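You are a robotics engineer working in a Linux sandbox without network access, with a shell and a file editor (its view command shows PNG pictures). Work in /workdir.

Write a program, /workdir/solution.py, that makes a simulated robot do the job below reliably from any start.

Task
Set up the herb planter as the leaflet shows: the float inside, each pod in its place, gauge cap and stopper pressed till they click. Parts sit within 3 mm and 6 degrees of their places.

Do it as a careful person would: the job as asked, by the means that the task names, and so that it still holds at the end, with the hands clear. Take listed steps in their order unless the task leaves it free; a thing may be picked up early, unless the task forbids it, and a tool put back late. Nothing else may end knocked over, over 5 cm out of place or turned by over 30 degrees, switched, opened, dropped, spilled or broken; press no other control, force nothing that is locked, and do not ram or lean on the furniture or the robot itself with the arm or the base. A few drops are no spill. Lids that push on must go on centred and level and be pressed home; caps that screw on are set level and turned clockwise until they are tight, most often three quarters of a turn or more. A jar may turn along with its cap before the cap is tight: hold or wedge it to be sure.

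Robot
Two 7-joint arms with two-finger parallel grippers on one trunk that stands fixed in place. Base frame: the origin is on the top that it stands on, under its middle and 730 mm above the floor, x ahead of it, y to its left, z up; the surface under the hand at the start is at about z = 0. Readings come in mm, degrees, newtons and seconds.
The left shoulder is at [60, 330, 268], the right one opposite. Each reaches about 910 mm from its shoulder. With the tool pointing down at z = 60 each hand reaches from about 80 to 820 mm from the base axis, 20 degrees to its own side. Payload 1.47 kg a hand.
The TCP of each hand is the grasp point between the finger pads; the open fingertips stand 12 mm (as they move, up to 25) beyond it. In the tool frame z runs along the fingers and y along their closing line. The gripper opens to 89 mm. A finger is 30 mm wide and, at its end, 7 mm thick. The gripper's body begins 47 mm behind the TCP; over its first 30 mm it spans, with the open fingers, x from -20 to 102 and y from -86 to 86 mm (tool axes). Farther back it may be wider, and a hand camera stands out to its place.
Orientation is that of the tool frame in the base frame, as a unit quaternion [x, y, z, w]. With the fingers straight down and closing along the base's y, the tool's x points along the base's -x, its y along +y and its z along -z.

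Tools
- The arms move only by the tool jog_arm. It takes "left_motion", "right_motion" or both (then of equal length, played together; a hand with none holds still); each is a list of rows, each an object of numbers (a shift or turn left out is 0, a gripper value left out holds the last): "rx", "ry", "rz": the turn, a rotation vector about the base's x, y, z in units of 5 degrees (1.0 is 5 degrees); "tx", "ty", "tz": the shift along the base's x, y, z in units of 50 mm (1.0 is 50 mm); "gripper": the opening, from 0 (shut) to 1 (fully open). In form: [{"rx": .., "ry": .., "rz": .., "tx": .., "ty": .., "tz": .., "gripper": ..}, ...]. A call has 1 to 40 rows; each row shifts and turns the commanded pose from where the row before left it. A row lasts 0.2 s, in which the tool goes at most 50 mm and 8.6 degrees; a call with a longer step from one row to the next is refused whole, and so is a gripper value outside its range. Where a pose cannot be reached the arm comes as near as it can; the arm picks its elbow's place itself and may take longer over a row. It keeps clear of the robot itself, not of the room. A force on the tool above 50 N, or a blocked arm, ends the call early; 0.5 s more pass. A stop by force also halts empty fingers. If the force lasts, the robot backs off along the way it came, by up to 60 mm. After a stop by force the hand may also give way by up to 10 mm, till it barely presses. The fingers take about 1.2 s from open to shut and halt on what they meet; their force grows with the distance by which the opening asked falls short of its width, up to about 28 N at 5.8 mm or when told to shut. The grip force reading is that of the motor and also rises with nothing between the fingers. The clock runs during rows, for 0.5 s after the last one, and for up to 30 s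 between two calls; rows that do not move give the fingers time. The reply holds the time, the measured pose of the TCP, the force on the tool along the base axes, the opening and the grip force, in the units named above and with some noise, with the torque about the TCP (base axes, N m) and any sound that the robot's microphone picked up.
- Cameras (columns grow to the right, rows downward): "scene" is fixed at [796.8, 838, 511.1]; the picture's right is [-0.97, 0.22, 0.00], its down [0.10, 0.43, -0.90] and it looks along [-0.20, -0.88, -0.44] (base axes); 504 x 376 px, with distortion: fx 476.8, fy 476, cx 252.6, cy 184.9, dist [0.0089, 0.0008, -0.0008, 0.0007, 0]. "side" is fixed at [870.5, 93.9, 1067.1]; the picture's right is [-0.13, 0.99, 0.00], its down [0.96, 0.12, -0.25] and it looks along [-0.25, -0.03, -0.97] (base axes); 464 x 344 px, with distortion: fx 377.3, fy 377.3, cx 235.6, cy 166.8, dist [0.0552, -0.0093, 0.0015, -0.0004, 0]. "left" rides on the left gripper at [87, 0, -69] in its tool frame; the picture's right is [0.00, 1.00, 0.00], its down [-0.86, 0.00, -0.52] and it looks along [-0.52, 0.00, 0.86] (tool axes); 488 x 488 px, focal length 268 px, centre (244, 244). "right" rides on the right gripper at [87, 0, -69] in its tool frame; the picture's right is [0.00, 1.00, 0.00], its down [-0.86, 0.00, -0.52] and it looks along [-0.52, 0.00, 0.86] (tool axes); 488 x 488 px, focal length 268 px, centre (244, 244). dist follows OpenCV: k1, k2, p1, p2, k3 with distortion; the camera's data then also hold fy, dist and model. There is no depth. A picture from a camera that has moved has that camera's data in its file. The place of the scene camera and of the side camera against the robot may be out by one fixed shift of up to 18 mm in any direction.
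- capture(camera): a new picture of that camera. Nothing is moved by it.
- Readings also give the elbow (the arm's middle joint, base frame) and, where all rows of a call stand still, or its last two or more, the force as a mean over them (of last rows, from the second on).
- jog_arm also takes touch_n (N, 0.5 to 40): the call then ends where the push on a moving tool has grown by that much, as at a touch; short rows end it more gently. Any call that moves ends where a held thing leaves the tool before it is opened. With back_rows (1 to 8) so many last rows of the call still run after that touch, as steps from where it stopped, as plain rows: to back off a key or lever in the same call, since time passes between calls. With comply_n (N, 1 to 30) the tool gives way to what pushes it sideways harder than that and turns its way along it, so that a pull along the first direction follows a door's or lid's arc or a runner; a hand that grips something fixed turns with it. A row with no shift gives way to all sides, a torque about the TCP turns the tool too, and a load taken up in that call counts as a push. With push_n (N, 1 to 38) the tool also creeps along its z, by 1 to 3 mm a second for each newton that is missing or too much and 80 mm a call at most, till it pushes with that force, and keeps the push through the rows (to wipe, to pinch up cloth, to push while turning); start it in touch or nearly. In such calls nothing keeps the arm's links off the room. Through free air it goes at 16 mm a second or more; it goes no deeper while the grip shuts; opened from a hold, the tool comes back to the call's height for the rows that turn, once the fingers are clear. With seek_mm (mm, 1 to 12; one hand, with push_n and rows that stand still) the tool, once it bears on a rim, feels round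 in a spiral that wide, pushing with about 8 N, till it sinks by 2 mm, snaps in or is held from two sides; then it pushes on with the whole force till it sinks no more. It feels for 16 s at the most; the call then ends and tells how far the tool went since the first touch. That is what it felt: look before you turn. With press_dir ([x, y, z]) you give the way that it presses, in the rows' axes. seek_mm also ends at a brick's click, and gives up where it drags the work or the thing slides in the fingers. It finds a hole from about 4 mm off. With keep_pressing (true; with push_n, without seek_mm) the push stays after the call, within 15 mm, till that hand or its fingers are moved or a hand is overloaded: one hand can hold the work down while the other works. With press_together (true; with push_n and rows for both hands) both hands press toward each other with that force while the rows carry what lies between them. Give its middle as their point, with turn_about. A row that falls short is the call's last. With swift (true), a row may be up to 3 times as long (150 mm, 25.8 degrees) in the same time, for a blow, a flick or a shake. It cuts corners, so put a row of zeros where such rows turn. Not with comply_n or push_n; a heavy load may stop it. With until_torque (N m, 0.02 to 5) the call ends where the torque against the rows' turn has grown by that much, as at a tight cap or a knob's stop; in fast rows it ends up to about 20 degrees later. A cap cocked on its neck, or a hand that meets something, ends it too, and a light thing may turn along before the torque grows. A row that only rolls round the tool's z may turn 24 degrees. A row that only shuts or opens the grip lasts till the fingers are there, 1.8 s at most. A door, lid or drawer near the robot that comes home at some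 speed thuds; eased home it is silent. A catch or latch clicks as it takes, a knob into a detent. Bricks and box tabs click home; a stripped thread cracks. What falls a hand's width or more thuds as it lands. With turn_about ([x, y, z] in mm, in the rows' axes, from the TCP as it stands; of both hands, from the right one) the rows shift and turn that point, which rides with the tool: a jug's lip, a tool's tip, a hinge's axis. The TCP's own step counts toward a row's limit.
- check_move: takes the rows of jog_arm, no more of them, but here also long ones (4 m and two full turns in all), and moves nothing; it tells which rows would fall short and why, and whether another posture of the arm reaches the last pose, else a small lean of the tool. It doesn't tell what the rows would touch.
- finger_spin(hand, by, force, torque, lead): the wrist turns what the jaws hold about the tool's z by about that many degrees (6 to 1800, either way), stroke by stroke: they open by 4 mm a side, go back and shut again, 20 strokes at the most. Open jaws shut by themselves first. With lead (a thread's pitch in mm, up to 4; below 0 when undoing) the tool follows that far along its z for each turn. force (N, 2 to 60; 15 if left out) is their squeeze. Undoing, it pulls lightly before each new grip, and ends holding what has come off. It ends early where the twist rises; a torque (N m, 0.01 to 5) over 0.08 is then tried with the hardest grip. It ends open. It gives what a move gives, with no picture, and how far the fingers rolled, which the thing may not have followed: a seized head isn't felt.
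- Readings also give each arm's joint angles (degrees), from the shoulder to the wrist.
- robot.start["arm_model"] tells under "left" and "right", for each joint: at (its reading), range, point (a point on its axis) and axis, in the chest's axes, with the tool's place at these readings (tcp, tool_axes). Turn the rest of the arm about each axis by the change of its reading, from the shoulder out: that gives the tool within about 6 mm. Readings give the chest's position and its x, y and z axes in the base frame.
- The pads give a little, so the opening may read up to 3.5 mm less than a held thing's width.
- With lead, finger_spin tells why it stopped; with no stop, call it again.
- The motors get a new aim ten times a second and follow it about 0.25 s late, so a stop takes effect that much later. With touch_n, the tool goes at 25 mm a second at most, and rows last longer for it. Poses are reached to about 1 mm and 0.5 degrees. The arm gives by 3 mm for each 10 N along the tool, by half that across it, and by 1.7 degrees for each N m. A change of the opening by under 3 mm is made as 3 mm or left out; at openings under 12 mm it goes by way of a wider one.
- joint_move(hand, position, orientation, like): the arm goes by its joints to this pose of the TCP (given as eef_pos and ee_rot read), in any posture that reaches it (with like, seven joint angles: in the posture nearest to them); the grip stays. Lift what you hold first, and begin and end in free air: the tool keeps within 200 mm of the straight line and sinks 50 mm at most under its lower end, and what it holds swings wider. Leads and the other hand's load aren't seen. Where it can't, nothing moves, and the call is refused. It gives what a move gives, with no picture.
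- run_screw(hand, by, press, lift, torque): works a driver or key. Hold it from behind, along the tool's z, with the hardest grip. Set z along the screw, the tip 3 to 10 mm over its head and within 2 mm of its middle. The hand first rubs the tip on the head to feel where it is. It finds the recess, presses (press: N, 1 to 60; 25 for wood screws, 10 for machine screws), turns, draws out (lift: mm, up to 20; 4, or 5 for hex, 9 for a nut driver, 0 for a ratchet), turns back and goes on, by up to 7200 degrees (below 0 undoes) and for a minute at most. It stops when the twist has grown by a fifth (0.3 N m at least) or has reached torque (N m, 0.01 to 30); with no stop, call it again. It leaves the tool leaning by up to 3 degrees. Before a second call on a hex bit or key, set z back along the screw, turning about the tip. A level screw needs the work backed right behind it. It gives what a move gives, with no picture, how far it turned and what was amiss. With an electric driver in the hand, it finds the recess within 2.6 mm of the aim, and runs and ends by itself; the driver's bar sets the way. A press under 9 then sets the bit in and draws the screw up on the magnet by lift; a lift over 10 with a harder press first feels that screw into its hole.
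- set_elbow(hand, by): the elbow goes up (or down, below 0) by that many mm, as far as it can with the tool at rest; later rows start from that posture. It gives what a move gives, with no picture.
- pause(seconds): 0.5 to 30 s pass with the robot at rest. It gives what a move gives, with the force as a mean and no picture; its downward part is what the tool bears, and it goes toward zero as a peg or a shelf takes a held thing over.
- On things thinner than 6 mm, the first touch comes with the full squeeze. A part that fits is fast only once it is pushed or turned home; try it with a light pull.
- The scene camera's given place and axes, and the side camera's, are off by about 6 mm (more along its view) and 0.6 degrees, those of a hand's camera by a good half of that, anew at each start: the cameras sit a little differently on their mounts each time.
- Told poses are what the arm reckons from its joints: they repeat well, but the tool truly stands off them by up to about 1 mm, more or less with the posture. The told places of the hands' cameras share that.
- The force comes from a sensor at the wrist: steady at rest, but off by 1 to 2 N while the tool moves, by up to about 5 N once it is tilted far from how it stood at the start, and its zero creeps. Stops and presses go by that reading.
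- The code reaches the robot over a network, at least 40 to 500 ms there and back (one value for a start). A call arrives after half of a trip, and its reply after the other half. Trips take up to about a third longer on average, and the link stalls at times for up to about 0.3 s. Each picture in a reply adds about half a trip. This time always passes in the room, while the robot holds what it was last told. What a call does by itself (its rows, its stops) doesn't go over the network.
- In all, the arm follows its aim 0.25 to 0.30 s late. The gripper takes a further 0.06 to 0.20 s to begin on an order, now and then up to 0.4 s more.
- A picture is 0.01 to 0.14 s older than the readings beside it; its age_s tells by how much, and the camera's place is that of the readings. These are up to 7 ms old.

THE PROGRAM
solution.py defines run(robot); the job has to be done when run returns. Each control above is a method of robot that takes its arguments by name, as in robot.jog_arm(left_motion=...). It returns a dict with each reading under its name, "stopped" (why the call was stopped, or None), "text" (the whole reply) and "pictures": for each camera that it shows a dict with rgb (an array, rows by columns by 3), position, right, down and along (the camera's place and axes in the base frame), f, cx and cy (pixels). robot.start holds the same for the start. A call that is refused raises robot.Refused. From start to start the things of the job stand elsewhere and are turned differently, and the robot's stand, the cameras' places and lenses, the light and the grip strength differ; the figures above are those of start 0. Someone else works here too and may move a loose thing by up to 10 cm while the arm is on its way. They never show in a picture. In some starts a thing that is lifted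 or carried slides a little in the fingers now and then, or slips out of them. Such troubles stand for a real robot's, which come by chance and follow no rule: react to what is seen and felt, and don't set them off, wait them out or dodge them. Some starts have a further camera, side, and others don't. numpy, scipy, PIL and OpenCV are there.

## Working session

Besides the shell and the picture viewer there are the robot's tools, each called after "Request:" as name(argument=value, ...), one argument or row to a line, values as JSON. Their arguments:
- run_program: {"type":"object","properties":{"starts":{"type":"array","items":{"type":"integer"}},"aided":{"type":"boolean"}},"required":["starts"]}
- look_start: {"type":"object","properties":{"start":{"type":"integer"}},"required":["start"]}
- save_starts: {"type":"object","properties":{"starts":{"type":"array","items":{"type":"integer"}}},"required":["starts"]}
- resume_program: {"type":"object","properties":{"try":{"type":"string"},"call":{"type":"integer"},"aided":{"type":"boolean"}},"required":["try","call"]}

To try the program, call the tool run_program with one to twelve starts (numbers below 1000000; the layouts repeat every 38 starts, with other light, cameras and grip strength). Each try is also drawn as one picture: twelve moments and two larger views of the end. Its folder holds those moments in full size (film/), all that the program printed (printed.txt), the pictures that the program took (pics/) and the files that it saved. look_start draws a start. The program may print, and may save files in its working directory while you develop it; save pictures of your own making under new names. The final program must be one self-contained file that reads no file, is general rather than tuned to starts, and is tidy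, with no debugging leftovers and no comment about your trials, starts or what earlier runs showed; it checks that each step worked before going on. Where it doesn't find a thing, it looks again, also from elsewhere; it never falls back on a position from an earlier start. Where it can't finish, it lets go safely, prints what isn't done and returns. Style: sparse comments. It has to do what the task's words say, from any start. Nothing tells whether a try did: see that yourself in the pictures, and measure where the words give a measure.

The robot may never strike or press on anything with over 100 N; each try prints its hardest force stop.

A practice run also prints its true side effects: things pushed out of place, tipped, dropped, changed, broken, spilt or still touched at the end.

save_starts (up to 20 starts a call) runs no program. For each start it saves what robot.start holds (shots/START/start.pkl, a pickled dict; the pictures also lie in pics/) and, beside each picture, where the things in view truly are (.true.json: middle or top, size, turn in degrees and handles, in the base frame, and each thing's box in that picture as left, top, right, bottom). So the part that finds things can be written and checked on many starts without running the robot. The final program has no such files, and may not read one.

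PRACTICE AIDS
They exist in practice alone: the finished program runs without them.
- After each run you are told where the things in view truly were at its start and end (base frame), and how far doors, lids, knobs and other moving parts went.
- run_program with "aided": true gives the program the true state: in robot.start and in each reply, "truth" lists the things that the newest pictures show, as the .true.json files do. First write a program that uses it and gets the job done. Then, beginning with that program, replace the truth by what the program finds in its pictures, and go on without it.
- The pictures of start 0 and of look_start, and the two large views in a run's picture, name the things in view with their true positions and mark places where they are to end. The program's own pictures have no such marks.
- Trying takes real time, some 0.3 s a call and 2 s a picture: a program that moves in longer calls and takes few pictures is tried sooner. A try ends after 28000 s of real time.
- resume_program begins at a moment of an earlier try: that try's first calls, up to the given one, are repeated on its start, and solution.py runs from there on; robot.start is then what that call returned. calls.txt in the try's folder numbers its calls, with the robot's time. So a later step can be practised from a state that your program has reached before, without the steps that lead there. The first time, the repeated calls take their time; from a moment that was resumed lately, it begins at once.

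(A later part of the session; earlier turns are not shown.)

```bash
cd /workdir && cat src/a_shapes.py src/b_vision.py
```

```text
"""Sets up the herb planter: float, deck, gauge cap, stopper, net pots, pods and domes.

The hand cameras find every part by fitting its outline. Lengths are in mm, angles in degrees.
"""
import contextlib
import functools
import itertools
from collections import Counter, namedtuple

import cv2
import numpy as np
from scipy.spatial.transform import Rotation

EX, EY, EZ = np.eye(3)
ALL = np.eye(3)


# ---------------------------------------------------------------- geometry

def unit(v):
    return v / np.maximum(np.linalg.norm(v, axis=-1, keepdims=True), 1e-9)


def turn(rotvec):
    return Rotation.from_rotvec(rotvec, degrees=True).as_matrix()


def turn_of(R):
    return Rotation.from_matrix(R).as_rotvec(degrees=True)


def angle(a, b):
    return np.degrees(np.arccos(np.clip(np.dot(unit(a), unit(b)), -1, 1)))


def swing(a, b):
    """The shortest turn that takes direction a to direction b."""
    axis = np.cross(a, b)
    if np.linalg.norm(axis) < 1e-6:
        axis = np.cross(a, EX if abs(a[0]) < 0.9 else EY)
    return turn(unit(axis) * angle(a, b))


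def ramp(x, zero, one):
    return np.clip((x - zero) / (one - zero), 0, 1)


def grid(*axes):
    return np.stack(np.meshgrid(*axes, indexing='ij'), -1).astype(float)


class Pose:
    def __init__(self, p=(0, 0, 0), R=ALL):
        self.p, self.R = np.array(p, float), np.array(R, float)

    def __matmul__(self, other):
        return Pose(self.apply(other.p), self.R @ other.R)

    @property
    def inverse(self):
        return Pose(-self.p @ self.R, self.R.T)

    @property
    def axis(self):
        return self.R[:, 2]

    def apply(self, X):
        return np.asarray(X, float) @ self.R.T + self.p

    def local(self, X):
        return (np.asarray(X, float) - self.p) @ self.R

    def shifted(self, d):
        return Pose(self.p + d, self.R)

    def turned(self, R, about):
        return Pose(R @ (self.p - about) + about, R @ self.R)


def flat(x, y, z, yaw=0):
    return Pose((x, y, z), turn(EZ * yaw))


def ray_span(origin, rays, low, high):
    """Where rays enter and leave a box, in multiples of their length."""
    inverse = 1 / np.where(abs(rays) < 1e-9, 1e-9, rays)
    a, b = (low - origin) * inverse, (high - origin) * inverse
    return np.minimum(a, b).max(-1), np.maximum(a, b).min(-1)


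class Sweep:
    """A profile of (radius, height, colour of the face that ends there), led round a point or a rectangle."""

    def __init__(self, *profile, at=(0, 0), half=(0, 0), solid=True):
        self.corners = np.array([c[:2] for c in profile], float)
        self.colours = [c[2] if len(c) > 2 else None for c in profile[1:]]
        self.along = unit(np.diff(self.corners, axis=0))
        self.normals = self.along[:, ::-1] * [1, -1]
        self.at, self.half, self.solid = np.array(at, float), np.array(half, float), solid
        reach = self.half + self.corners[:, 0].max()
        self.low = np.r_[self.at - reach, self.corners[:, 1].min()]
        self.high = np.r_[self.at + reach, self.corners[:, 1].max()]
        if solid:
            section = self.corners.copy()
            section[section[:, 0] == 0, 0] = -200
            self.start = np.array([-self.half.min(), self.low[2] - 10])
            self.end = self.corners.max(0) + 10
            cells = grid(*[np.arange(a, b + 1) for a, b in zip(self.start, self.end)])
            self.table = -np.array([[cv2.pointPolygonTest(section.astype('f4'), tuple(c), True) for c in row]
                                    for row in cells], 'f4')

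    def distance(self, X):
        d = abs(X[..., :2] - self.at) - self.half
        radius = np.linalg.norm(np.maximum(d, 0), axis=-1) + np.minimum(d.max(-1), 0)
        place = np.stack([radius, X[..., 2]], -1)
        inside = np.clip(place, self.start, self.end - 1)
        return sample(self.table, (inside - self.start)[..., ::-1]) + np.linalg.norm(place - inside, axis=-1)

    def loop(self, radius, step):
        """Points of the path that the profile is led round, and the outward direction at each."""
        n = 4 * int(np.clip(radius * 1.6 / step, 2, 24))
        a = (np.arange(n) + 0.5) * 2 * np.pi / n
        out = np.c_[np.cos(a), np.sin(a)]
        base, outs = [np.sign(out) * self.half], [out]
        for k, sign in itertools.product((0, 1), (1, -1)):
            run = np.arange(step - self.half[1 - k], self.half[1 - k], 2 * step)
            outs.append(np.tile(np.eye(2)[k] * sign, (len(run), 1)))
            base.append(outs[-1] * self.half + np.outer(run, np.eye(2)[1 - k]))
        return np.pad(np.vstack(base) + self.at, ((0, 0), (0, 1))), np.pad(np.vstack(outs), ((0, 0), (0, 1)))

    def surface(self, step):
        points = [grid(*[np.arange(-h, h + 1, 2 * step) for h in self.half], [self.corners[-1, 1]]).reshape(-1, 3)
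                  [:None if self.half.any() else 0] + np.r_[self.at, 0]]
        for a, b in zip(self.corners, self.corners[1:]):
            for r, z in np.linspace(a, b, int(np.linalg.norm(b - a) / step) + 1, endpoint=False):
                base, out = self.loop(r, step / 2 if self.half.any() else step)
                points.append(base + out * r + EZ * z)
        return np.vstack(points)

    def runs(self, eye, step):
        """Yields edges as (points, tangents, outward directions, inner colour, outer colour) as seen from eye."""
        for k in range(1, len(self.corners) - 1):
            (r, z), before, after = self.corners[k], self.colours[k - 1], self.colours[k]
            base, out = self.loop(r, step)
            X, T = base + out * r + EZ * z, np.cross(EZ, out)
            na, nb, across = (out * v[0] + EZ * v[1] for v in (self.normals[k - 1], self.normals[k],
                                                              self.along[k - 1] + self.along[k]))
            a, b = ((n * (eye - X)).sum(1) > 0 for n in (na, nb))
            if self.along[k] @ self.normals[k - 1] < 0:
                for seen, colour in ((a & ~b, before), (b & ~a, after)):
                    yield X[seen], T[seen], (na + nb)[seen], colour, None
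            if before == 'glass' != after:
                before, after, across = after, before, -across
            if before != after or self.along[k] @ self.along[k - 1] < 0.1:
                yield X[a & b], T[a & b], across[a & b], before, after
        if self.half.any():
            return
        offset = eye - np.r_[self.at, 0]
        for k, ((r, z), (nr, nz)) in enumerate(zip(self.corners, self.normals)):
            cosine = (nr * r + nz * (z - offset[2])) / (nr * np.hypot(*offset[:2]) + 1e-9)
            if nr < 0.05 or abs(cosine) >= 1:
                continue
            n = max(1, int(np.linalg.norm(self.corners[k + 1] - (r, z)) / step))
            rz = (r, z) + np.outer((np.arange(n) + 0.5) / n, self.corners[k + 1] - (r, z))
            for a in np.arctan2(offset[1], offset[0]) + np.array([1, -1]) * np.arccos(cosine):
                out = np.array([np.cos(a), np.sin(a), 0])
                T, O = (np.tile(out * v[0] + EZ * v[1], (n, 1)) for v in (self.along[k], (nr, nz)))
                yield np.r_[self.at, 0] + rz[:, :1] * out + rz[:, 1:] * EZ, T, O, self.colours[k], None


def sample(image, uv, how=cv2.INTER_LINEAR):
    """The image's values at (column, row) places of any array shape."""
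    places = uv.reshape(-1, 2).astype('f4')
    n = len(places)
    places = np.concatenate([places, np.zeros((256 - n % 256, 2), 'f4')]).reshape(-1, 256, 2)
    values = cv2.remap(image, places, None, how, borderMode=cv2.BORDER_REPLICATE)
    return values.reshape(-1, *image.shape[2:])[:n].reshape(uv.shape[:-1] + image.shape[2:])


class Shape:
    def __init__(self, name, *sweeps):
        self.name, self.sweeps = name, sweeps
        self.solids, self.holes = [s for s in sweeps if s.solid], [s for s in sweeps if not s.solid]
        self.low = np.min([s.low for s in self.solids], 0)
        self.high = np.max([s.high for s in self.solids], 0)
        self.middle = (self.low + self.high) / 2
        self.size = np.linalg.norm(self.high - self.middle)
        self.clear = any('glass' in s.colours for s in sweeps)
        self.cloud = np.vstack([s.surface(6) for s in self.solids])

    def distance(self, X):
        within = [s.corners[:, 0].min() - np.linalg.norm(X[..., :2] - s.at, axis=-1) for s in self.holes]
        return np.max([np.min([s.distance(X) for s in self.solids], 0)] + within, 0)

    def blocks(self, origin, rays, near, far):
        """Which rays pass through the shape between these multiples of their length."""
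        enter, leave = ray_span(origin, rays, self.low, self.high)
        enter, leave = np.maximum(enter, near), np.minimum(leave, far)
        hit = enter < leave
        if hit.any():
            t = enter[hit, None] + (leave - enter)[hit, None] * np.linspace(0.02, 0.98, 28)
            hit[hit] = self.distance(origin + rays[hit, None] * t[..., None]).min(1) < -0.35
        return hit

    def edges(self, eye, step):
        """The edges seen from eye: points, tangents, outward directions, colours, and which are mere creases."""
        runs = [run for sweep in self.sweeps for run in sweep.runs(eye, step) if run[3]]
        X, T, O = (np.vstack([run[k] for run in runs]) for k in range(3))
        inner, outer = (np.concatenate([[run[k] or ''] * len(run[0]) for run in runs]) for k in (3, 4))
        before_itself = self.blocks(eye, X - eye + unit(O) * step / 2, 1.01, 3) & (outer == '') & (inner != 'red')
        seen = ~self.blocks(eye, X - eye, 0, 0.99)
        return [values[seen] for values in (X, T, O, inner, before_itself | (inner == outer))]


class Part(Shape):
    """Something to be set in.

    mark: the colour, height and radius of the patch that it is found by.
    tilts: the angles at which it can rest.
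    hold: for setting it in, the fingertips' height on it, its width there and the hand's greatest lean.
    pinch: for turning it over, the height at which it is taken and its width there.
    """

    def __init__(self, name, *sweeps, hold, tilts=(0,), mark=None, pinch=None):
        super().__init__(name, *sweeps)
        self.mark, self.tilts, self.hold, self.pinch = mark, tilts, hold, pinch


class Thing:
    def __init__(self, shape, pose, quality=0.0):
        self.shape, self.pose, self.quality = shape, pose, quality

    @property
    def middle(self):
        return self.pose.apply(self.shape.middle)

    @property
    def tilt(self):
        return angle(self.pose.axis, EZ)

    @property
    def cloud(self):
        return self.pose.apply(self.shape.cloud)

    def at(self, pose):
        return Thing(self.shape, pose)

    def distance(self, X):
        return self.shape.distance(self.pose.local(X))


# ---------------------------------------------------------------- the kit

GAUGE_AT, FILLER_AT, WELLS_AT, RACK_AT = (-108, 22), (-108, -20), ((-52, 0), (18, 0), (88, 0)), (295, 105)
MAT_TOP, RACK_TOP, TANK_FLOOR, TANK_TOP, DECK_TOP = 8, 24, 5, 60, 12


def hole(at, radius, top=DECK_TOP, colour='green'):
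    return Sweep((radius + 3, top), (radius, top, colour), (radius, top - 0.3, colour), (radius + 3, top - 0.3),
                 at=at, solid=False)


def pod(name, colour):
    return Part(name, Sweep((0, 0), (10.5, 0, 'black'), (11.8, 2, 'black'), (16, 39.7, 'black'), (16.4, 39.8, 'black'),
                            (16.5, 63.3, colour), (0, 63.3, colour)),
                Sweep((0, 63), (1.5, 63), (1.5, 72), (12, 74), (12, 78), (0, 78)),
                mark=(colour, 52, 15), tilts=(0, 84), hold=(54, 33, 12), pinch=(51, 33))


MAT = Shape('mat', Sweep((0, 0), (15, 0), (15, MAT_TOP, 'mat'), (0, MAT_TOP, 'mat'), half=(405, 150)))
RACK = Shape('rack', Sweep((0, 0), (1, 0), (1, RACK_TOP, 'wood'), (0, RACK_TOP, 'wood'), at=RACK_AT, half=(89, 24)),
             *[hole(np.add(RACK_AT, (u, 0)), 14, RACK_TOP, 'wood') for u in (-60, 0, 60)])
LEAFLET = Shape('leaflet', Sweep((0, -4), (1, -4), (1, 0), (0, 0, 'white'), at=(0, 148), half=(209, 147)))
TANK = Shape('tank', Sweep((0, 0), (6, 0), (7.9, 3.3), (7.9, TANK_TOP, 'pale'), (4.2, TANK_TOP, 'pale'),
                           (4.2, TANK_FLOOR), (0, TANK_FLOOR), half=(127, 42)))
RING = Shape('ring', Sweep((16.3, 5), (16.3, 15), (13.5, 14, 'white'), (13.5, 5, 'white'), at=GAUGE_AT))
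DECK = Part('deck', Sweep((0, 8), (1, 8), (1, 0), (3.2, 0), (3.2, 8), (8.15, 11.6), (8.2, DECK_TOP, 'green'),
                          (0, DECK_TOP, 'green'), half=(127, 42)),
            Sweep((9, DECK_TOP), (9, 19.5), (5.4, 20, 'green'), (5.4, DECK_TOP, 'black'), at=GAUGE_AT),
            hole(FILLER_AT, 11.5), *[hole(at, 21.4) for at in WELLS_AT], hold=(2.5, 39, 8))
FLOAT = Part('float', Sweep((0, 0), (10.5, 0, 'cream'), (11.9, 1.6, 'cream'), (12, 28.3, 'cream'), (10, 30.3, 'cream'),
                            (2.7, 30.4, 'cream'), (2.85, 77, 'red'), (1.9, 79.4, 'red'), (0, 80, 'red')),
             mark=('cream', 16, 12), tilts=(0, 90), hold=(60, 6, 25), pinch=(22, 24))
CAP = Part('gauge cap', Sweep((0, 0), (13.1, 0.3, 'glass'), (13, 30.4, 'glass'), (13, 32, 'red'), (11.3, 33.8, 'red'),
                              (0, 34, 'red')),
           mark=('red', 32, 8), tilts=(0, 90, 180), hold=(14, 26, 25), pinch=(22, 26))
STOPPER = Part('stopper', Sweep((0, 0), (10, 0, 'blue'), (11.3, 1.3, 'blue'), (11.3, 5.5, 'blue'), (14.7, 5.5, 'blue'),
                                (14.7, 19.3, 'blue'), (13.2, 21, 'blue'), (0, 21, 'blue')),
               mark=('blue', 13, 13), tilts=(0, 90, 180), hold=(8.5, 30, 16), pinch=(11, 30))
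POT = Part('net pot', Sweep((0, 0), (15.3, 0, 'black'), (21.2, 42, 'black'), (27.1, 44.5, 'black'), (27, 44.9, 'black'),
                            (21.5, 45.5, 'black'), (20.4, 55, 'black'), (18.2, 55, 'black'), (13.5, 4), (0, 4)),
           mark=('black', 38, 21), tilts=(0, 75, 180), hold=(47, 42, 8), pinch=(44, 54))
DOME = Part('dome', Sweep((23, 0), (25.5, 0, 'glass'), (25.1, 4, 'glass'), (25.4, 36, 'glass'), (22.7, 43, 'glass'),
                          (18, 46.8, 'glass'), (9.4, 50.2, 'glass'), (0, 51, 'glass')),
            mark=('glass', 26, 22), tilts=(0, 90, 180), hold=(14, 50, 25), pinch=(24, 50))
PODS = [pod('basil pod', 'purple'), pod('mint pod', 'yellow'), pod('thyme pod', 'orange')]
TOPS = {MAT: MAT_TOP, RACK: RACK_TOP, TANK: TANK_FLOOR, DECK: DECK_TOP}

# Where a part sits on the tank; how far above that it begins to pass what it fits into or over; and
# how far above that it is caught, so that it can be let go.
Step = namedtuple('Step', 'part at height entry caught')
DECK_STEP = 1


def assembly(pods):
    return [Step(FLOAT, GAUGE_AT, TANK_FLOOR, 10, 6), Step(DECK, (0, 0), 52, 26, 4.5),
            Step(CAP, GAUGE_AT, 64, 21, 4.5), Step(STOPPER, FILLER_AT, 58, 6, 3),
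            *[Step(POT, at, 22, 42, 12) for at in WELLS_AT],
            *[Step(part, at, 26, 51, 12) for part, at in zip(pods, WELLS_AT)],
            *[Step(DOME, at, 67, 37, 5) for at in WELLS_AT]]


# ---------------------------------------------------------------- the robot's shape

# The columns under the shoulders, with the berth that the robot gives them.
< truncated lines 316-345 >
...)
SLOPE_UNITS = 64
FLAT = (8, 8, 0.01, 0.001, 0.001, 8)
FAIR, FIRM, SURE = 0.27, 0.45, 0.6


class Camera:
    """A hand camera's deviation from its told place, and its colour cast."""

    def __init__(self):
        self.mount, self.cast = Pose(), np.array([0.025, -0.04])


class Picture:
    def __init__(self, data, camera, tool, width):
        self.camera, self.tool, self.width = camera, tool, width
        axes = np.array([data['right'], data['down'], data['along']]).T
        self.told = Pose(data['position'], Rotation.from_matrix(axes).as_matrix())
        self.f, self.centre = data['f'], np.array([data['cx'], data['cy']]) - 0.5
        rgb = np.asarray(data['rgb'], 'f4')
        self.size = np.array(rgb.shape[1::-1])
        smooth = cv2.GaussianBlur(rgb, (0, 0), 0.7)
        self.slopes = [cv2.Sobel(smooth, cv2.CV_32F, k, 1 - k, scale=SLOPE_UNITS / 8).astype('i2') for k in (1, 0)]
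        self.level = cv2.GaussianBlur(rgb.mean(2), (0, 0), 4).astype('u1')
        log = np.log(cv2.GaussianBlur(rgb, (0, 0), 1.0) + 4)
        self.chroma, self.light = (log[..., ::2] - log[..., 1:2]).astype('f2'), log.mean(2).astype('f2')
        self.maps = {}

    @property
    def pose(self):
        return self.told @ self.camera.mount

    def project(self, X):
        Y = self.pose.local(X)
        return self.centre + self.f * Y[..., :2] / np.maximum(Y[..., 2:], 1)

    def hand_depth(self):
        """At half the resolution, how far along its view the camera sees its own hand."""
        if self.maps.get('mount') is not self.camera.mount:
            lens = self.tool.inverse @ self.pose
            uv = grid(np.arange(self.size[1] // 2, self.size[1], 2), np.arange(0, self.size[0], 2))[..., ::-1]
            rays = np.dstack([(uv - self.centre) / self.f, np.ones(uv.shape[:2])]) @ lens.R.T
            depth = np.full(self.size[::-1] // 2, 1e6, 'f4')
            lower = depth[len(depth) - len(rays):]
            for low, high in gripper_boxes(self.width)[:11] + [[-1, -0.3, -1], [1, 0.3, 1]]:
                enter, leave = ray_span(lens.p, rays, low, high)
                lower[:] = np.where((enter < leave) & (leave > 0), np.minimum(lower, enter), lower)
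            depth[int(0.88 * len(depth)):] = 0
            self.maps.update(mount=self.camera.mount, hand=depth)
        return self.maps['hand']

    def shows(self, X, others=()):
        """Which points lie in the frame and are hidden neither by the hand nor by the other things."""
        uv, eye = self.project(X), self.pose.p
        seen = ((uv > 4) & (uv < self.size - 5)).all(-1)
        rays = X[seen] - eye
        free = rays @ self.pose.axis < sample(self.hand_depth(), uv[seen] / 2, cv2.INTER_NEAREST)
        for other in others:
            if not other.shape.clear:
                free &= ~other.shape.blocks(other.pose.local(eye), rays @ other.pose.R, 0, 0.99)
        seen[seen] = free
        return seen

    def likeness(self, colour, uv):
        """From 0 to 1, how well the picture matches a colour at these places."""
        if colour not in self.maps:
            a, b = (self.chroma - self.camera.cast.astype('f4')).transpose(2, 0, 1)
            hue, strength, light = np.degrees(np.arctan2(b, a)), np.hypot(a, b), self.light.astype('f4')
            brown = (a * MAT_CHROMA[0] + b * MAT_CHROMA[1]) / (MAT_CHROMA @ MAT_CHROMA)
            if colour in HUES:
                middle, spread, least = HUES[colour]
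                off = abs((hue - middle + 180) % 360 - 180)
                like = ramp(off, 1.6 * spread, 0.7 * spread) * ramp(strength, 0.7 * least, 1.25 * least)
            elif colour == 'black':
                like = ramp(light + 0.5 * np.clip(brown, 0, 1), 5.0, 3.3) * ramp(strength, 0.7, 0.4)
            elif colour == 'white':
                like = ramp(strength, 0.16, 0.07) * ramp(light, 4.0, 4.8)
            elif colour == 'pale':
                like = ramp(strength, 0.32, 0.05) * ramp(light, 3.8, 5.2)
            elif colour == 'glass':
                behind = cv2.medianBlur((np.clip(brown[::4, ::4], 1, 2.5) * 100).astype('u1'), 41)
                behind = cv2.resize(behind, brown.shape[::-1]) / 100
                like = ramp(brown / behind, 1.0, 0.45) * ramp(strength / behind, 0.35, 0.25) * ramp(light, 3.3, 3.9)
            elif colour == 'cream':
                like = ramp(np.hypot(a - 0.03, (b + 0.15) / 2), 0.13, 0.05) * ramp(light, 3.6, 4.4)
            elif colour == 'mat':
                like = ramp(np.hypot(a - MAT_CHROMA[0], b - MAT_CHROMA[1]), 0.10, 0.05)
            else:
                like = ramp(abs(hue + 58), 22, 12) * ramp(strength, 0.24, 0.30)
            self.maps[colour] = (like * 255).astype('u1')
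        return sample(self.maps[colour], uv) / 255


def colour_at(pictures, colour, X, others=()):
    """The mean likeness to a colour at points in space, over the pictures that show them."""
    total, count = np.zeros(X.shape[:-1]), np.zeros(X.shape[:-1])
    for picture in pictures:
        seen = picture.shows(X, others)
        total[seen] += picture.likeness(colour, picture.project(X[seen]))
        count += seen
    return total / np.maximum(count, 1), count


class Outline:
    """The edges of a thing that a picture should show."""

    def __init__(self, thing, picture, others=(), spacing=3.0):
        self.picture, shape, pose = picture, thing.shape, thing.pose
        eye = pose.local(picture.pose.p)
        step = spacing * np.linalg.norm(eye - shape.middle) / picture.f
        X, T, O, inner, crease = shape.edges(eye, step)
        keep = picture.shows(pose.apply(X), others)
        self.X, self.inner, self.crease = pose.apply(X[keep]), inner[keep], crease[keep]
        self.uv = picture.project(self.X)
        tangent, outward = (picture.project(self.X + V[keep] @ pose.R.T * 0.1) - self.uv for V in (T, O))
        self.normal = unit(tangent[:, ::-1] * [1, -1])
        self.normal *= np.where((self.normal * outward).sum(1) < 0, -1, 1)[:, None]
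        self.faint = np.where(np.isin(self.inner, ('glass', 'yellow', '')), 0.018, 0.04)[:, None]

    def evidence(self, uv, how=cv2.INTER_LINEAR):
        """For places (edge point, trial): the contrast across the edge, and how much it looks like this edge."""
        picture, normal = self.picture, self.normal[:, None]
        gx, gy = (sample(slope, uv, how) / np.float32(SLOPE_UNITS) for slope in picture.slopes)
        across = ((gx * normal[..., :1] + gy * normal[..., 1:]) ** 2).mean(-1)
        aligned = across / ((gx ** 2 + gy ** 2).mean(-1) + 1e-6)
        relative = across / (sample(picture.level, uv) + 20.0) ** 2
        like = np.where(self.crease[:, None], 0.35, np.ones(across.shape))
        for colour in set(self.inner) - {''}:
            own = (self.inner == colour) & ~self.crease
            inside, outside = (picture.likeness(colour, uv[own] + normal[own] * s) for s in (-2.2, 2.2))
            like[own] = np.clip(0.1 + 0.3 * inside + 1.8 * (inside - outside), 0.08, 1)
        return np.sqrt(across), relative / (relative + self.faint ** 2) * aligned ** 2 * like

    def peaks(self, reach):
        """Offsets along the normals at which the picture has edges, and the weight of each."""
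        steps = np.arange(-reach - 1, reach + 1.1, 0.5)
        contrast, weight = self.evidence(self.uv[:, None] + self.normal[:, None] * steps[:, None], cv2.INTER_CUBIC)
        before, here, after = contrast[:, :-2], contrast[:, 1:-1], contrast[:, 2:]
        strongest = cv2.dilate(contrast, np.ones((1, 13), 'u1'))[:, 1:-1] if len(contrast) else here
        top = (here > before) & (here >= after)
        fine = np.clip(0.25 * (after - before) / np.maximum(2 * here - before - after, 1e-6), -0.3, 0.3)
        return steps[1:-1] + fine, weight[:, 1:-1] * top * np.minimum(1, 1.6 * here / (strongest + 1e-6)) ** 2

    def motion(self, about):
        """How each edge point moves along its normal, in pixels, with a shift and a turn about a point."""
        camera = self.picture.pose
        Y = camera.local(self.X)
        g = np.c_[self.normal, -(self.normal * Y[:, :2]).sum(1) / Y[:, 2]] * self.picture.f / Y[:, 2:] @ camera.R.T
        return np.c_[g, np.cross(self.X - about, g) * np.pi / 180]


class Sketch:
    """The clearest edges that one picture shows on a thing, kept as points on it; it can be fitted like a shape."""

    def __init__(self, thing, picture):
        shape, lens = thing.shape, thing.pose.inverse @ picture.pose
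        ridges = cv2.Canny(*picture.slopes, 1.5 * SLOPE_UNITS, 3 * SLOPE_UNITS, L2gradient=True)
        uv = np.argwhere(ridges)[::2, ::-1].astype(float)
        rays = np.c_[(uv - picture.centre) / picture.f, np.ones(len(uv))] @ lens.R.T
        enter, leave = ray_span(lens.p, rays, shape.low - 2, shape.high + 2)
        uv, rays, enter, leave = (values[enter < leave] for values in (uv, rays, enter, leave))
        depths = np.linspace(enter, leave, 60, axis=1)
        gaps = np.maximum(shape.distance(lens.p + rays[:, None] * depths[..., None]), 0)
        X = lens.p + rays * depths[range(len(uv)), gaps.argmin(1), None]
        _, strengths, directions = np.linalg.svd(np.stack([sample(slope, uv) for slope in picture.slopes], 2))
        normal = directions[:, 0]
        O, T = (np.pad(v, ((0, 0), (0, 1))) @ lens.R.T for v in (normal, normal[:, ::-1] * [1, -1]))
        clearness = (strengths[:, 0] - strengths[:, 1]) / SLOPE_UNITS / (sample(picture.level, uv) + 20.0)
        clearness *= (gaps.min(1) < 1.5) & np.all([picture.shows(thing.pose.apply(X + O * s)) for s in (-1, 1)], 0)
        keep = np.argsort(-clearness)[:min(400, (clearness > 0.04).sum())]
        self.middle, self.points, self.directions = shape.middle, X[keep], (T[keep], O[keep])

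    def edges(self, eye, step):
        return self.points, *self.directions, np.full(len(self.points), ''), np.zeros(len(self.points), bool)


def solve(J, offsets, weights, prior, so_far, spreads):
    """The robust step that brings edge points onto picture edges, and how well each point then matches."""
    step = np.zeros(J.shape[1])
    for spread in spreads:
        miss = offsets - (J @ step)[:, None]
        w = weights * np.exp(-0.5 * (miss / spread) ** 2)
        total = w.sum(1)
        pull = (w * miss).sum(1) / (total + 1e-9)
        trust = total / (total + 0.25) / (4 * spread ** 2)
        step += np.linalg.solve((J.T * trust) @ J + np.diag(prior ** -2.0),
                                J.T @ (trust * pull) - (so_far + step) / prior ** 2)
    miss = offsets - (J @ step)[:, None]
    return step, np.minimum(1, (weights * np.exp(-0.5 * (miss / 1.2) ** 2)).sum(1))


def moved(thing, step, frame):
    return thing.pose.turned(turn(frame @ step[3:]), thing.middle).shifted(frame @ step[:3])


def fit(thing, pictures, prior, others=(), frame=ALL, reaches=(5, 3, 2)):
    """Refines a pose; prior gives its spread along and about the frame's axes."""
    thing, prior, total = thing.at(thing.pose), np.maximum(prior, 1e-3), np.zeros(6)
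    for reach in reaches:
        outlines = [o for o in (Outline(thing, picture, others) for picture in pictures) if len(o.X) > 8]
        if not outlines:
            return thing
        J = np.vstack([o.motion(thing.middle) for o in outlines]) @ np.kron(np.eye(2), frame)
        offsets, weights = (np.vstack(part) for part in zip(*[o.peaks(reach + 1) for o in outlines]))
        step, match = solve(J, offsets, weights, prior, total, np.geomspace(reach * 0.5, reach * 0.33, 5))
        thing.pose, total = moved(thing, step, frame), total + step
    crease = np.concatenate([o.crease for o in outlines])
    thing.quality = match[~crease].sum() / ((~crease).sum() + 8)
    return thing


def slide(thing, pictures, shifts, others=(), creases=False):
    """The thing moved by whichever of the shifts lays its outline best on the pictures."""
    score, count = np.zeros(len(shifts)), 8
    for picture in pictures:
        outline = Outline(thing, picture, others, spacing=5.0)
        if len(outline.X) > 4:
            used = ~outline.crease | creases
            score += outline.evidence(picture.project(outline.X[:, None] + shifts))[1][used].sum(0)
            count += used.sum()
    return Thing(thing.shape, thing.pose.shifted(shifts[np.argmax(score)]), score.max() / count)


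def disc(radius, step, frame=ALL):
    side = np.arange(-(radius // step), radius // step + 1) * step
    shifts = grid(side, side, [0]).reshape(-1, 3)
    return shifts[np.linalg.norm(shifts, axis=1) <= radius + 1e-6] @ frame.T


def follow(thing, picture):
    """Where the sketch of a held thing has slid to; the stranger a move, the clearer it has to be."""
    tool = picture.tool
    frame = swing(tool.axis, tool.R @ (-tool.R[2] * (1, 0, 1))) @ tool.R

    def placed(start, prior, doubt):
        found = fit(start, [picture], prior, frame=frame, reaches=(2.5, 1.5))
        return found.quality * picture.shows(found.pose.apply(thing.shape.points)).mean() / doubt, found

    sunk = slide(thing, [picture], np.outer(np.arange(-1, 18, 0.5), frame[:, 2]))
    options = [placed(thing, (0.1, 0.5, 0.1, 0.1, 0.1, 0.1), 1), placed(sunk, (0.3, 0.5, 2, 0.1, 0.3, 0.1), 1.05)]
    if max(worth for worth, _ in options) < SURE:
        shifts = disc(15, 1.5, frame[:, [0, 2, 1]])
        pitched = [thing.at(thing.pose.turned(turn(frame[:, 1] * pitch), tool.apply(EZ * 15)))
                   for pitch in range(-30, 31, 6)]
        rough = sorted((slide(guess, [picture], shifts) for guess in pitched), key=lambda t: -t.quality)
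        options += [placed(start, (2, 0.5, 3, 0.1, 4, 0.1), 1.45) for start in (sunk, *rough[:3])]
    return max(options, key=lambda option: option[0])[1]


def calibrate(camera, pictures, things, others):
    """Finds how the camera sits on its mount, together with the places of things that stand flat."""
    prior = np.r_[[4.0] * 3, [0.5] * 3, np.tile(FLAT, len(things))]
    total = np.zeros(len(prior))
    for reach in (7, 4, 3, 2):
        rows, offsets, weights = [], [], []
        for (k, thing), picture in itertools.product(enumerate(things), pictures):
            outline = Outline(thing, picture, [o for o in others if o is not thing])
            if len(outline.X) > 8:
                J = np.zeros((len(outline.X), len(prior)))
                J[:, :6] = -outline.motion(picture.pose.p) @ np.kron(np.eye(2), picture.pose.R)
                J[:, 6 + 6 * k:12 + 6 * k] = outline.motion(thing.middle)
                for gathered, part in zip((rows, offsets, weights), (J, *outline.peaks(reach + 1))):
                    gathered.append(part)
        step, match = solve(np.vstack(rows), np.vstack(offsets), np.vstack(weights), prior, total,
                            np.geomspace(reach * 0.5, reach * 0.33, 6))
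        total += step
        camera.mount = camera.mount @ Pose(step[:3], turn(step[3:6]))
        for k, thing in enumerate(things):
            thing.pose = moved(thing, step[6 + 6 * k:12 + 6 * k], ALL)
    return match.mean()
```

```bash
cd /workdir && cat src/c_arms.py src/d_scene.py
```

```text
# ---------------------------------------------------------------- the arms

OPEN, ELBOW_STRAIGHT = 89, 0.72


class Setback(Exception):
    """A step went wrong in a way that a fresh look and another try may mend."""


def heading(v):
    return np.degrees(np.arctan2(v[..., 1], v[..., 0]))


def wrap(degrees):
    return (degrees + 180) % 360 - 180


def attitude(yaw, lean=0):
    """Fingers down and the camera on the side toward yaw; a lean points the fingers toward that side."""
    return turn(EZ * yaw) @ turn(EY * -lean) @ turn(EX * 180)


class Chain:
    """An arm's kinematics, for many postures at once, in radians."""

    def __init__(self, model, chest):
        self.zero, self.range = np.radians(model['at']), np.radians(model['range'])
        self.points, self.axes = chest.apply(model['point']), unit(np.array(model['axis'])) @ chest.R.T
        self.tool = chest @ Pose(model['tcp'], Rotation.from_matrix(np.array(model['tool_axes']).T).as_matrix())
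        self.skews = np.array([np.cross(ALL, axis) for axis in self.axes])

    def forward(self, q):
        d = (q - self.zero)[..., None, None]
        turns = ALL + np.sin(d) * self.skews + (1 - np.cos(d)) * (self.skews @ self.skews)
        R, shift, points, axes = np.tile(ALL, (len(q), 1, 1)), 0, [], []
        for k in range(7):
            points.append(R @ self.points[k] + shift)
            axes.append(R @ self.axes[k])
            R = R @ turns[:, k]
            shift = points[-1] - R @ self.points[k]
        return R @ self.tool.p + shift, R @ self.tool.R, np.stack(points, 1), np.stack(axes, 1)

    def inverse(self, poses, q, rounds, ease=np.ones(7)):
        """The postures nearest to q for these poses, and which of them are sound."""
        p, R, ease = np.array([pose.p for pose in poses]), np.array([pose.R for pose in poses]), np.array(ease)
        for _ in range(rounds):
            p0, R0, points, axes = self.forward(q)
            miss = np.c_[(p - p0) / 300, Rotation.from_matrix(R @ R0.transpose(0, 2, 1)).as_rotvec()]
            J = np.concatenate([np.cross(axes, p0[:, None] - points) / 300, axes], 2) * ease[:, None]
            step = (J @ np.linalg.solve(J.transpose(0, 2, 1) @ J + 1e-4 * np.eye(6), miss[..., None]))[..., 0] * ease
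            q = q + step * np.minimum(1, 0.3 / (abs(step).max(1, keepdims=True) + 1e-9))
        free = ((q > self.range[:, 0] + 0.08) & (q < self.range[:, 1] - 0.08)).all(1)
        return q, free & (np.linalg.norm(miss, axis=1) < 3e-3) & (q[:, 3] > ELBOW_STRAIGHT)

    def links(self, q):
        """The tool's poses, and the middles of balls, 58 mm in radius, that stand for shoulder, forearm and wrist."""
        p, R, points, axes = self.forward(q)
        shoulder = [points[:, 1] + axes[:, 1] * side for side in (-90, 90)]
        forearm = list(np.linspace(points[:, 3], points[:, 4], 5))
        return [Pose(*pose) for pose in zip(p, R)], np.vstack([*shoulder, *forearm, p - R[..., 2] * 235])


class Arm:
    def __init__(self, robot, readings, side):
        self.robot, self.readings, self.side = robot, readings, side
        self.mirror = 1 if side == 'right' else -1
        chest = Pose(readings['chest position'], Rotation.from_matrix(np.array(readings['chest axes']).T).as_matrix())
        self.chain, self.camera = Chain(readings['arm_model'][side], chest), Camera()
        self.shoulder, self.clicked = self.chain.points[0], False
        self.rest = Pose((400, -450 * self.mirror, 290), attitude(0, 10))

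    def reading(self, name):
        return np.array(self.readings[f'{self.side}_{name}'], float)

    @property
    def pose(self):
        return Pose(self.reading('eef_pos'), Rotation.from_quat(self.reading('ee_rot')).as_matrix())

    @property
    def joints(self):
        return np.radians(self.reading('joint angles'))

    @property
    def width(self):
        return float(self.reading('gripper_width'))

    def twist(self, pose):
        """How far the camera's side is turned from pointing away from the shoulder."""
        return wrap(heading(pose.R[:, 1]) + 90 - heading(pose.p - self.shoulder))

    def postures(self, poses):
        """The plainest postures; the shoulder stays turned inward, which keeps its housing off the leaflet."""
        seeds = [(np.radians(max(15, self.mirror * heading(pose.p - self.shoulder))), 0.5, 0, 1.4, 0, 1.2,
                  -self.mirror * np.radians(self.twist(pose))) for pose in poses]
        q, sound = self.chain.inverse(poses, np.array(seeds), 30, ease=(0.3, 1, 1, 1, 1, 1, 1))
        return q, sound & np.array([self.mirror * pose.p[1] < 260 and pose.apply(-EZ * 200)[0] > self.shoulder[0]
                                    for pose in poses])

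    def leg(self, start, end, pace=1.0):
        """The poses of a straight move, one for each row; the wrist turns the way that keeps it off its stop."""
        spin = self.twist(end) - self.twist(start) + heading(end.p - self.shoulder) - heading(start.p - self.shoulder)
        rest = turn_of(turn(EZ * -spin) @ end.R @ start.R.T)
        length = max(np.linalg.norm(end.p - start.p) / 45, (abs(spin) + np.linalg.norm(rest)) / 8) / pace
        n = int(np.ceil(length + 0.01))
        return [Pose(start.p + (end.p - start.p) * t, turn(EZ * spin * t) @ turn(rest * t) @ start.R)
                for t in np.arange(1, n + 1) / n]

    def track(self, q, stops):
        """The postures along straight moves through the stops, or None where the arm could not follow."""
        postures = [q[None]]
        for start, end in zip(stops, stops[1:]):
            for pose in self.leg(start, end):
                q, sound = self.chain.inverse([pose], postures[-1], 4)
                if not sound[0]:
                    return None
                postures.append(q)
        return np.vstack(postures)

    def call(self, control, **arguments):
        try:
            reply = getattr(self.robot, control)(**arguments)
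        except self.robot.Refused as refusal:
            raise Setback(f'{control} was refused: {refusal}') from None
        self.readings.update(reply)
        self.clicked |= 'snap' in str(reply.get('heard'))
        return reply

    def jog(self, rows, **options):
        return self.call('jog_arm', **{self.side + '_motion': rows}, **options)['stopped']

    def rows(self, stops, pace):
        rows, last = [], self.pose
        for stop in stops:
            for pose in self.leg(last, stop, pace):
                step = np.r_[(pose.p - last.p) / 50, turn_of(pose.R @ last.R.T) / 5]
                rows.append(dict(zip(('tx', 'ty', 'tz', 'rx', 'ry', 'rz'), step.tolist())))
                last = pose
            rows.append({'tz': 0.0})
        return rows

    def move(self, *stops, pace=1.0, within=2):
        for _ in range(3):
            rows = self.rows(stops, pace) + [{'tz': 0.0}]
            for k in range(0, len(rows), 40):
                if self.jog(rows[k:k + 40]):
                    raise Setback(f'the {self.side} arm stopped: {self.readings["stopped"]}')
            stops = stops[-1:]
            if np.linalg.norm(self.pose.p - stops[0].p) < within:
                return
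        raise Setback(f'the {self.side} arm fell short')

    def feel(self, stop, force, pace):
        """Moves toward a pose until something is touched, and tells whether it was."""
        stopped = self.jog(self.rows([stop], pace)[:40], touch_n=force)
        if stopped and 'left the tool' in stopped:
            raise Setback('the load has slipped out')
        return bool(stopped)

    def push(self, force):
        """Presses down; the direction makes up for the arm's uneven give, which would drag the work sideways."""
        way = unit(-EZ - 0.4 * unit((self.pose.p - self.shoulder) * (1, 1, 0)))
        self.jog([{'tz': 0.0}] * 8, push_n=force, press_dir=way.tolist())

    def grip(self, width):
        if abs(width - self.width) > 1.5:
            self.jog([{'gripper': float(np.clip(width / OPEN, 0, 1))}])
            self.jog([{'tz': 0.0}])

    def repose(self, pose):
        """Goes to a pose in free air by the joints, ending in the plainest posture."""
        q = np.degrees(self.postures([pose])[0][0])
        if self.call('joint_move', hand=self.side, position=pose.p.tolist(), like=q.tolist(),
                     orientation=Rotation.from_matrix(pose.R).as_quat().tolist())['stopped']:
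            raise Setback(f'the {self.side} arm stopped: {self.readings["stopped"]}')

    def look(self):
        data = self.call('capture', camera=self.side)['pictures'][self.side]
        return Picture(data, self.camera, self.pose, self.width)


# ---------------------------------------------------------------- finding things

CELL = 3
AREA = grid(np.arange(100, 821, CELL), np.arange(-600, 601, CELL), [0])[:, :, 0]
AHEAD = AREA[:, 0, 0] >= 220
PROPPED = (30, 55, 125, 150)


def balance(camera, pictures):
    """Takes a camera's colour cast from the mat, which fills much of its pictures."""
    chroma = np.vstack([p.chroma[:280:4, ::4][p.light[:280:4, ::4] > 4] for p in pictures]) - MAT_CHROMA
    for spread in np.geomspace(0.05, 0.02, 20):
        weight = np.exp(-0.5 * ((chroma - camera.cast) ** 2).sum(1) / spread ** 2) + 1e-12
        camera.cast = weight @ chroma / weight.sum()


def find_slab(shape, colour, pictures, foot, cut, top, others=(), backdrop=None):
    """Finds a flat thing by its colour at height top and its section at height cut, either way round."""
    X = AREA[AHEAD][::2, ::2] + EZ * (foot + top)
    like = colour_at(pictures, colour, X, others)[0].astype('f4')
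    if backdrop:
        like -= colour_at(pictures, backdrop, X, others)[0]
    side = np.arange(-(shape.size // 6) - 4, shape.size // 6 + 5) * 2 * CELL
    best = (-1,)
    for yaw in range(0, 360, 5):
        distance = shape.distance(flat(0, 0, 0, yaw).local(grid(side, side, [cut])[:, :, 0]))
        inside, around = distance < 0, (distance > 3) & (distance < 22)
        score = cv2.filter2D(like, -1, inside / inside.sum() - around / around.sum(), borderType=cv2.BORDER_CONSTANT)
        best = max(best, (score.max(), *X.reshape(-1, 3)[score.argmax(), :2], yaw))
    _, x, y, yaw = best
    return [fit(Thing(shape, flat(x, y, foot, yaw + flip)), pictures, FLAT, others, reaches=(12, 7, 4, 2))
            for flip in (0, 180)]


def find_leaflet(pictures):
    page = Pose((0, 0, 2), turn(EX * 62))
    probes = (('white', 1, grid(np.linspace(-200, 200, 9), [6], [0])),
              ('white', 1, grid([-200, -180], [30, 60, 90], [0])),
              ('green', 1, grid([16, 42, 89, 136, 185], [21, 72], [0])),
              ('white', -1, grid(np.linspace(-200, 200, 7), [-16], [0])),
              ('white', -1, grid([-222, 222], [20, 60, 100], [0])))
    places = grid(np.arange(230, 450, 7), np.arange(-300, 301, 10), [0]).reshape(-1, 1, 3)
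    best = (-9,)
    for yaw in range(55, 126, 5):
        pose = flat(0, 0, 0, yaw) @ page
        score = sum(sign * colour_at(pictures, colour, places + pose.apply(X.reshape(-1, 3)))[0].mean(1)
                    for colour, sign, X in probes)
        best = max(best, (score.max(), *places[score.argmax(), 0], yaw))
    return fit(Thing(LEAFLET, flat(*best[1:]) @ page), pictures, FLAT, reaches=(12, 7, 4, 2))


def read_leaflet(leaflet, pictures):
    """The pods in the order, from the gauge's end, of the leaflet's view from above."""
    ring = disc(10, 1.5)
    ring = ring[np.linalg.norm(ring, axis=1) > 6]
    match = np.zeros((3, 3))
    for picture, (k, x) in itertools.product(pictures, enumerate((65, 112.5, 160))):
        X = leaflet.pose.apply(ring + (x, 46, 0))
        chroma = sample(picture.chroma.astype('f4'), picture.project(X[picture.shows(X)])) - picture.camera.cast
        hues = np.array([HUES[pod.mark[0]][0] for pod in PODS])
        match[k] += ramp(np.linalg.norm(chroma, axis=1), 0.1, 0.3) @ ramp(
            abs(wrap(heading(chroma)[:, None] - hues)), 30, 10)
    order = max(itertools.permutations(range(3)), key=lambda order: match[range(3), order].sum())
    return [PODS[k] for k in order] if match[range(3), order].min() > 5 else None


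def find_table(pictures, mat, leaflet):
    """Which cells of the area lie on the table, and under neither the leaflet nor the robot."""
    warm = sum(colour_at(pictures, colour, AREA)[0] for colour in ('mat', 'wood'))
    on_mat = mat.distance(AREA + EZ) < 0
    labels = cv2.connectedComponents(((cv2.blur(warm, (9, 9)) > 0.5) | on_mat).astype('u1'))[1]
    cells = np.argwhere(labels == labels[on_mat][0])[:, ::-1].astype('i4')
    table = cv2.fillConvexPoly(np.zeros(warm.shape, 'u1'), cv2.convexHull(cells), 1) > 0
    page = leaflet.pose.local(AREA)
    return table & ((abs(page[..., 0]) > 212) | (page[..., 1] < -3)) & (COLUMNS.distance(AREA + EZ) > 0)


def blobs(image, radius):
    """The cells at which an image has patches of about this radius, the roundest and clearest first."""
    smooth = cv2.GaussianBlur(image, (0, 0), 0.7 * radius)
    xx, xy, yy = (cv2.Sobel(smooth, -1, k, 2 - k, scale=radius ** 2 / 4) for k in (2, 1, 0))
    height = -(xx + yy) / 2
    peaks = np.argwhere((height == cv2.dilate(height, np.ones((9, 9), 'u1'))) & (height > 0.03))
    return sorted(map(tuple, peaks), key=(0.7 * np.hypot((xx - yy) / 2, xy) - height).__getitem__)


def best_views(thing, pictures, others, count, share=0.0):
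    """The pictures that show most of a thing, and largest."""
    X = thing.cloud[::7]

    def worth(picture):
        seen = picture.shows(X, others).mean()
        return (seen > share) * seen ** 2 / np.linalg.norm(picture.pose.p - thing.middle)

    ranked = sorted(((worth(picture), k) for k, picture in enumerate(pictures)), reverse=True)[:count]
    return [pictures[k] for value, k in ranked if value > 0.4 * ranked[0][0]]


def resting(part, place, ground, tilt, yaw):
    """The part at rest with its mark over a place and its top tipped toward yaw."""
    R = turn(EZ * yaw) @ turn(EY * tilt)
    p = place - R[:, 2] * (part.mark[1] if part.mark else 0)
    return Thing(part, Pose((p[0], p[1], ground - (part.cloud @ R[2]).min()), R))


def headings(tilt):
    return range(0, 360, 20) if 0 < tilt < 180 else [0]


def rest_tilt(thing):
    return min(thing.shape.tilts, key=lambda tilt: abs(tilt - thing.tilt))


class Scene:
    """What is known of the things on the table."""

    def __init__(self):
        self.mat = self.rack = self.leaflet = self.tank = self.table = None
        self.steps, self.loose, self.fitted, self.tried = assembly(PODS), [], {}, []

    @property
    def things(self):
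        return [t for t in (self.rack, self.leaflet, self.tank, *self.fitted.values(), *self.loose) if t]

    @property
    def planter(self):
        return self.fitted.get(DECK_STEP, self.tank)

    def around(self, thing):
        return [t for t in self.things if t is not thing]

    def seat(self, k):
        step = self.steps[k]
        return Thing(step.part, self.tank.pose @ Pose((*step.at, step.height)))

    def missing(self, part):
        return sum(step.part is part for step in self.steps) - sum(t.shape is part for t in self.things)

    def ground(self, X, others):
        """The height of the surface on which something at these places would rest."""
        z = np.zeros(X.shape[:-1])
        for thing in (self.mat, *others):
            if thing and thing.shape in TOPS:
                top = thing.pose.p[2] + TOPS[thing.shape]
                z = np.maximum(z, top * (thing.distance(X * (1, 1, 0) + EZ * (top - 1)) < 0))
        return z

    def air_under(self, thing, others):
        X = thing.cloud
        return (X[:, 2] - self.ground(X + unit(thing.middle - X) * 3, others)).min()

    def tipped(self, thing, toward, tilt, others):
        """The thing tipped toward a heading and let down onto the ground."""
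        axis = turn(EZ * toward) @ turn(EY * tilt) @ EZ
        thing = thing.at(thing.pose.turned(swing(thing.pose.axis, axis), thing.middle))
        return thing.at(thing.pose.shifted(-EZ * self.air_under(thing, others)))

    def prop(self, thing, pictures, others):
        """Fits a part at any tilt, borne by the ground or by another thing."""
        free = fit(thing, pictures, (4, 4, 3, 8, 8, 8), others, reaches=(8, 6, 4, 2))
        air = self.air_under(free, others)
        if air > 2 and min(a.distance(b.cloud).min() for t in others for a, b in ((t, free), (free, t))) < 3:
            return free
        return fit(free.at(free.pose.shifted(-EZ * air)), pictures, (3, 3, 0.1, 3, 3, 3), others)

    def settle(self, thing, pictures, others):
        """Fits a part as resting squarely, and also as propped on something; the first is preferred."""
        square = thing
        for reaches in ((5, 3), (3, 2)):
            square = self.tipped(square, heading(square.pose.axis), rest_tilt(thing), others)
            square = fit(square, pictures, FLAT, others, reaches=reaches)
        X, starts = square.cloud, [thing]
        ground = self.ground(X, others)
        if ground.min() == ground.max() and square.quality > SURE:
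            return square
        if ground.min() < ground.max() and rest_tilt(thing) == 0:
            starts.append(self.tipped(square, heading((ground.mean() - ground) @ (X - square.middle)), 14, others))
        return max([square, *[self.prop(start, pictures, others) for start in starts]],
                   key=lambda t: t.quality + 0.04 * (t is square))

    def reconsider(self, thing, pictures):
        """Tries the other ways in which a part could rest in its place; only close pictures tell them apart."""
        others, found = self.around(thing), []
        for tilt in thing.shape.tilts:
            rough = [slide(self.tipped(thing, yaw, tilt, others), pictures, disc(14, 1.5), others)
                     for yaw in headings(tilt)]
            found += [self.settle(guess, pictures, others) for guess in sorted(rough, key=lambda t: -t.quality)[:3]]
        best = max(found, key=lambda t: t.quality)
        if best.quality > thing.quality + 0.08:
            thing.pose, thing.quality = best.pose, best.quality

    def guesses(self, part, tilts, pictures, count, others):
        """Resting poses of the part at the places where its colour stands out, and in seats that it could be in."""
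        colour, _, radius = part.mark
        ground = self.ground(AREA, others)
        for tilt in tilts:
            X = AREA + EZ * (ground + resting(part, EZ * 0, 0, tilt, 0).pose.apply(EZ * part.mark[1])[2])[..., None]
            like = colour_at(pictures, colour, X, [self.leaflet])[0] * self.table
            cells = [cell for cell in blobs(like, radius / CELL)
                     if all(other.distance(X[cell]) > radius * 0.6 or other.shape in TOPS for other in others)]
            for cell in cells[:count]:
                yield [resting(part, X[cell], ground[cell], tilt, yaw) for yaw in headings(tilt)]
        for k, step in enumerate(self.steps):
            if DECK_STEP in self.fitted and k not in self.fitted and step.part.hold == part.hold:
                yield [Thing(part, self.seat(k).pose)]

    def doubt(self, thing):
        """How often a part has been sought in vain at this place."""
        return sum(np.linalg.norm(thing.middle - place) < 25 for place in self.tried)

    def search(self, part, tilts, pictures, least=FAIR):
        """Looks for the missing parts of this kind."""
        def worth(thing):
            witnesses = len(best_views(thing, pictures, others, 3, share=0.65))
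            return thing.quality + 0.05 * (witnesses - self.doubt(thing)) - 0.08 * thing.tilt / 180

        others, found = self.things, []
        for guesses in self.guesses(part, tilts, pictures, self.missing(part) + 4, others):
            views = best_views(guesses[0], pictures, others, 4)
            shifts = disc(10 if part.clear and len(guesses) > 1 else 22, 1.5)
            rough = [slide(guess, views[:3], shifts, others) for guess in guesses]
            for guess in sorted(rough, key=lambda t: -t.quality)[:2]:
                if guess.quality > 0.3 * FAIR:
                    found.append(self.settle(guess, views, others))
        for thing in sorted(found, key=worth, reverse=True):
            apart = all(t.distance(thing.cloud).min() > -5 and np.linalg.norm(t.middle - thing.middle) > 15
                        for t in self.loose + [t for t in self.fitted.values() if t.shape is part])
            if self.missing(part) and thing.quality > least and apart:
                self.loose.append(thing)

    def find_mat(self, pictures):
        def wood(mat):
            X = mat.pose.apply(grid(np.linspace(-85, 85, 12), [-20, 20], [RACK_TOP]) + (*RACK_AT, 0))
            return colour_at(pictures, 'wood', X)[0].mean()

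        self.mat = max(find_slab(MAT, 'mat', pictures, 0, 4, MAT_TOP, backdrop='wood'), key=wood)
        self.rack = Thing(RACK, self.mat.pose)

    def find_tank(self, pictures):
        def ring(tank):
            return slide(Thing(RING, tank.pose), pictures, disc(4, 1), [tank], creases=True).quality

        return max(find_slab(TANK, 'white', pictures, MAT_TOP, 2, TANK_TOP, [self.leaflet]), key=ring)

    def find_deck(self, pictures, heights, askew=False):
        decks = [deck for z in heights
                 for deck in find_slab(DECK, 'green', pictures, z, DECK_TOP - 1, DECK_TOP, [self.leaflet])]
        if askew:
            decks += [fit(deck, pictures, (20, 20, 20, 12, 12, 6), [self.leaflet], reaches=(20, 16, 12, 8, 5, 3, 2))
                      for deck in decks]
        return max(decks, key=lambda deck: deck.quality)

    def move_planter(self, found):
        """Takes a fit of the planter as its place, and tells whether it was good enough for that."""
        if found.quality > FIRM:
            self.tank.pose = flat(*found.pose.p[:2], MAT_TOP, heading(found.pose.R[:, 0]))
            for k, thing in self.fitted.items():
                thing.pose = self.seat(k).pose
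        return found.quality > FIRM

    def check_planter(self, pictures, *loads):
        """Tells whether the pictures show the planter in or near its place, and takes that from them if they can."""
        others = [*self.around(self.planter), *loads]
        near = fit(self.planter, pictures, FLAT, others)
        if self.move_planter(near):
            return True
        far = fit(self.planter, pictures, FLAT, others, reaches=(16, 12, 7, 4, 2))
        if abs(far.cloud - self.planter.cloud).max() > 6 and self.move_planter(far):
            return True
        still = fit(self.planter, pictures, np.array(FLAT) / 50, others)
        return still.quality > max(FAIR / 2, 0.7 * near.quality)

    def sits(self, thing, k):
        """Whether a part is in the seat of step k; a round part's turn doesn't count."""
        seat, pose = self.seat(k), thing.pose
        if thing.shape is not DECK:
            pose = Pose(pose.p, swing(EZ, pose.axis) @ seat.pose.R)
        off = thing.at(pose).cloud - seat.cloud
        return np.linalg.norm(off.mean(0)) < 3.5 and abs(off[:, 2]).max() < 3.2 and abs(off).max() < 6

    def on_planter(self, thing):
        return (abs(self.tank.pose.local(thing.cloud)[:, :2]) < self.tank.shape.high[:2]).all(1).any()

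    def refresh(self, pictures):
        """Refits the loose parts that are well in view, seeks those that have left, and tells if all are found."""
        count, gone = len(self.loose), []
        for thing in list(self.loose):
            others = self.around(thing)
            near = [p for p in pictures if np.linalg.norm(p.pose.p - thing.middle) < 420]
            views = best_views(thing, near, others, 3, share=0.65)
            if views:
                found = self.settle(thing, views, others)
                thing.pose, thing.quality = found.pose, found.quality
                if found.quality < (FIRM if thing.shape is DECK else FAIR):
                    self.loose.remove(thing)
                    gone.append(thing.shape)
        for part in gone:
            if part is not DECK:
                self.search(part, part.tilts, pictures)
        return len(self.loose) >= count

    def take_stock(self, pictures):
        """Brings everything up to date from pictures of the whole table."""
        deck_height = self.seat(DECK_STEP).pose.p[2]
        self.loose = [thing for thing in self.loose if self.doubt(thing) < 3]
        self.refresh(pictures)
        if self.missing(DECK):
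            deck = self.find_deck(pictures, (MAT_TOP, 35, deck_height, 85), askew=True)
            self.loose += [deck] if deck.quality > FAIR else []
        if not self.check_planter(pictures):
            self.move_planter(self.find_tank(pictures) if self.planter is self.tank
                              else self.find_deck(pictures, [deck_height]))
        for part in (STOPPER, *PODS, FLOAT, POT, CAP, DOME):
            for tilts, least in ((part.tilts, FAIR), (PROPPED, FIRM)):
                if self.missing(part):
                    self.search(part, tilts, pictures, least)
```

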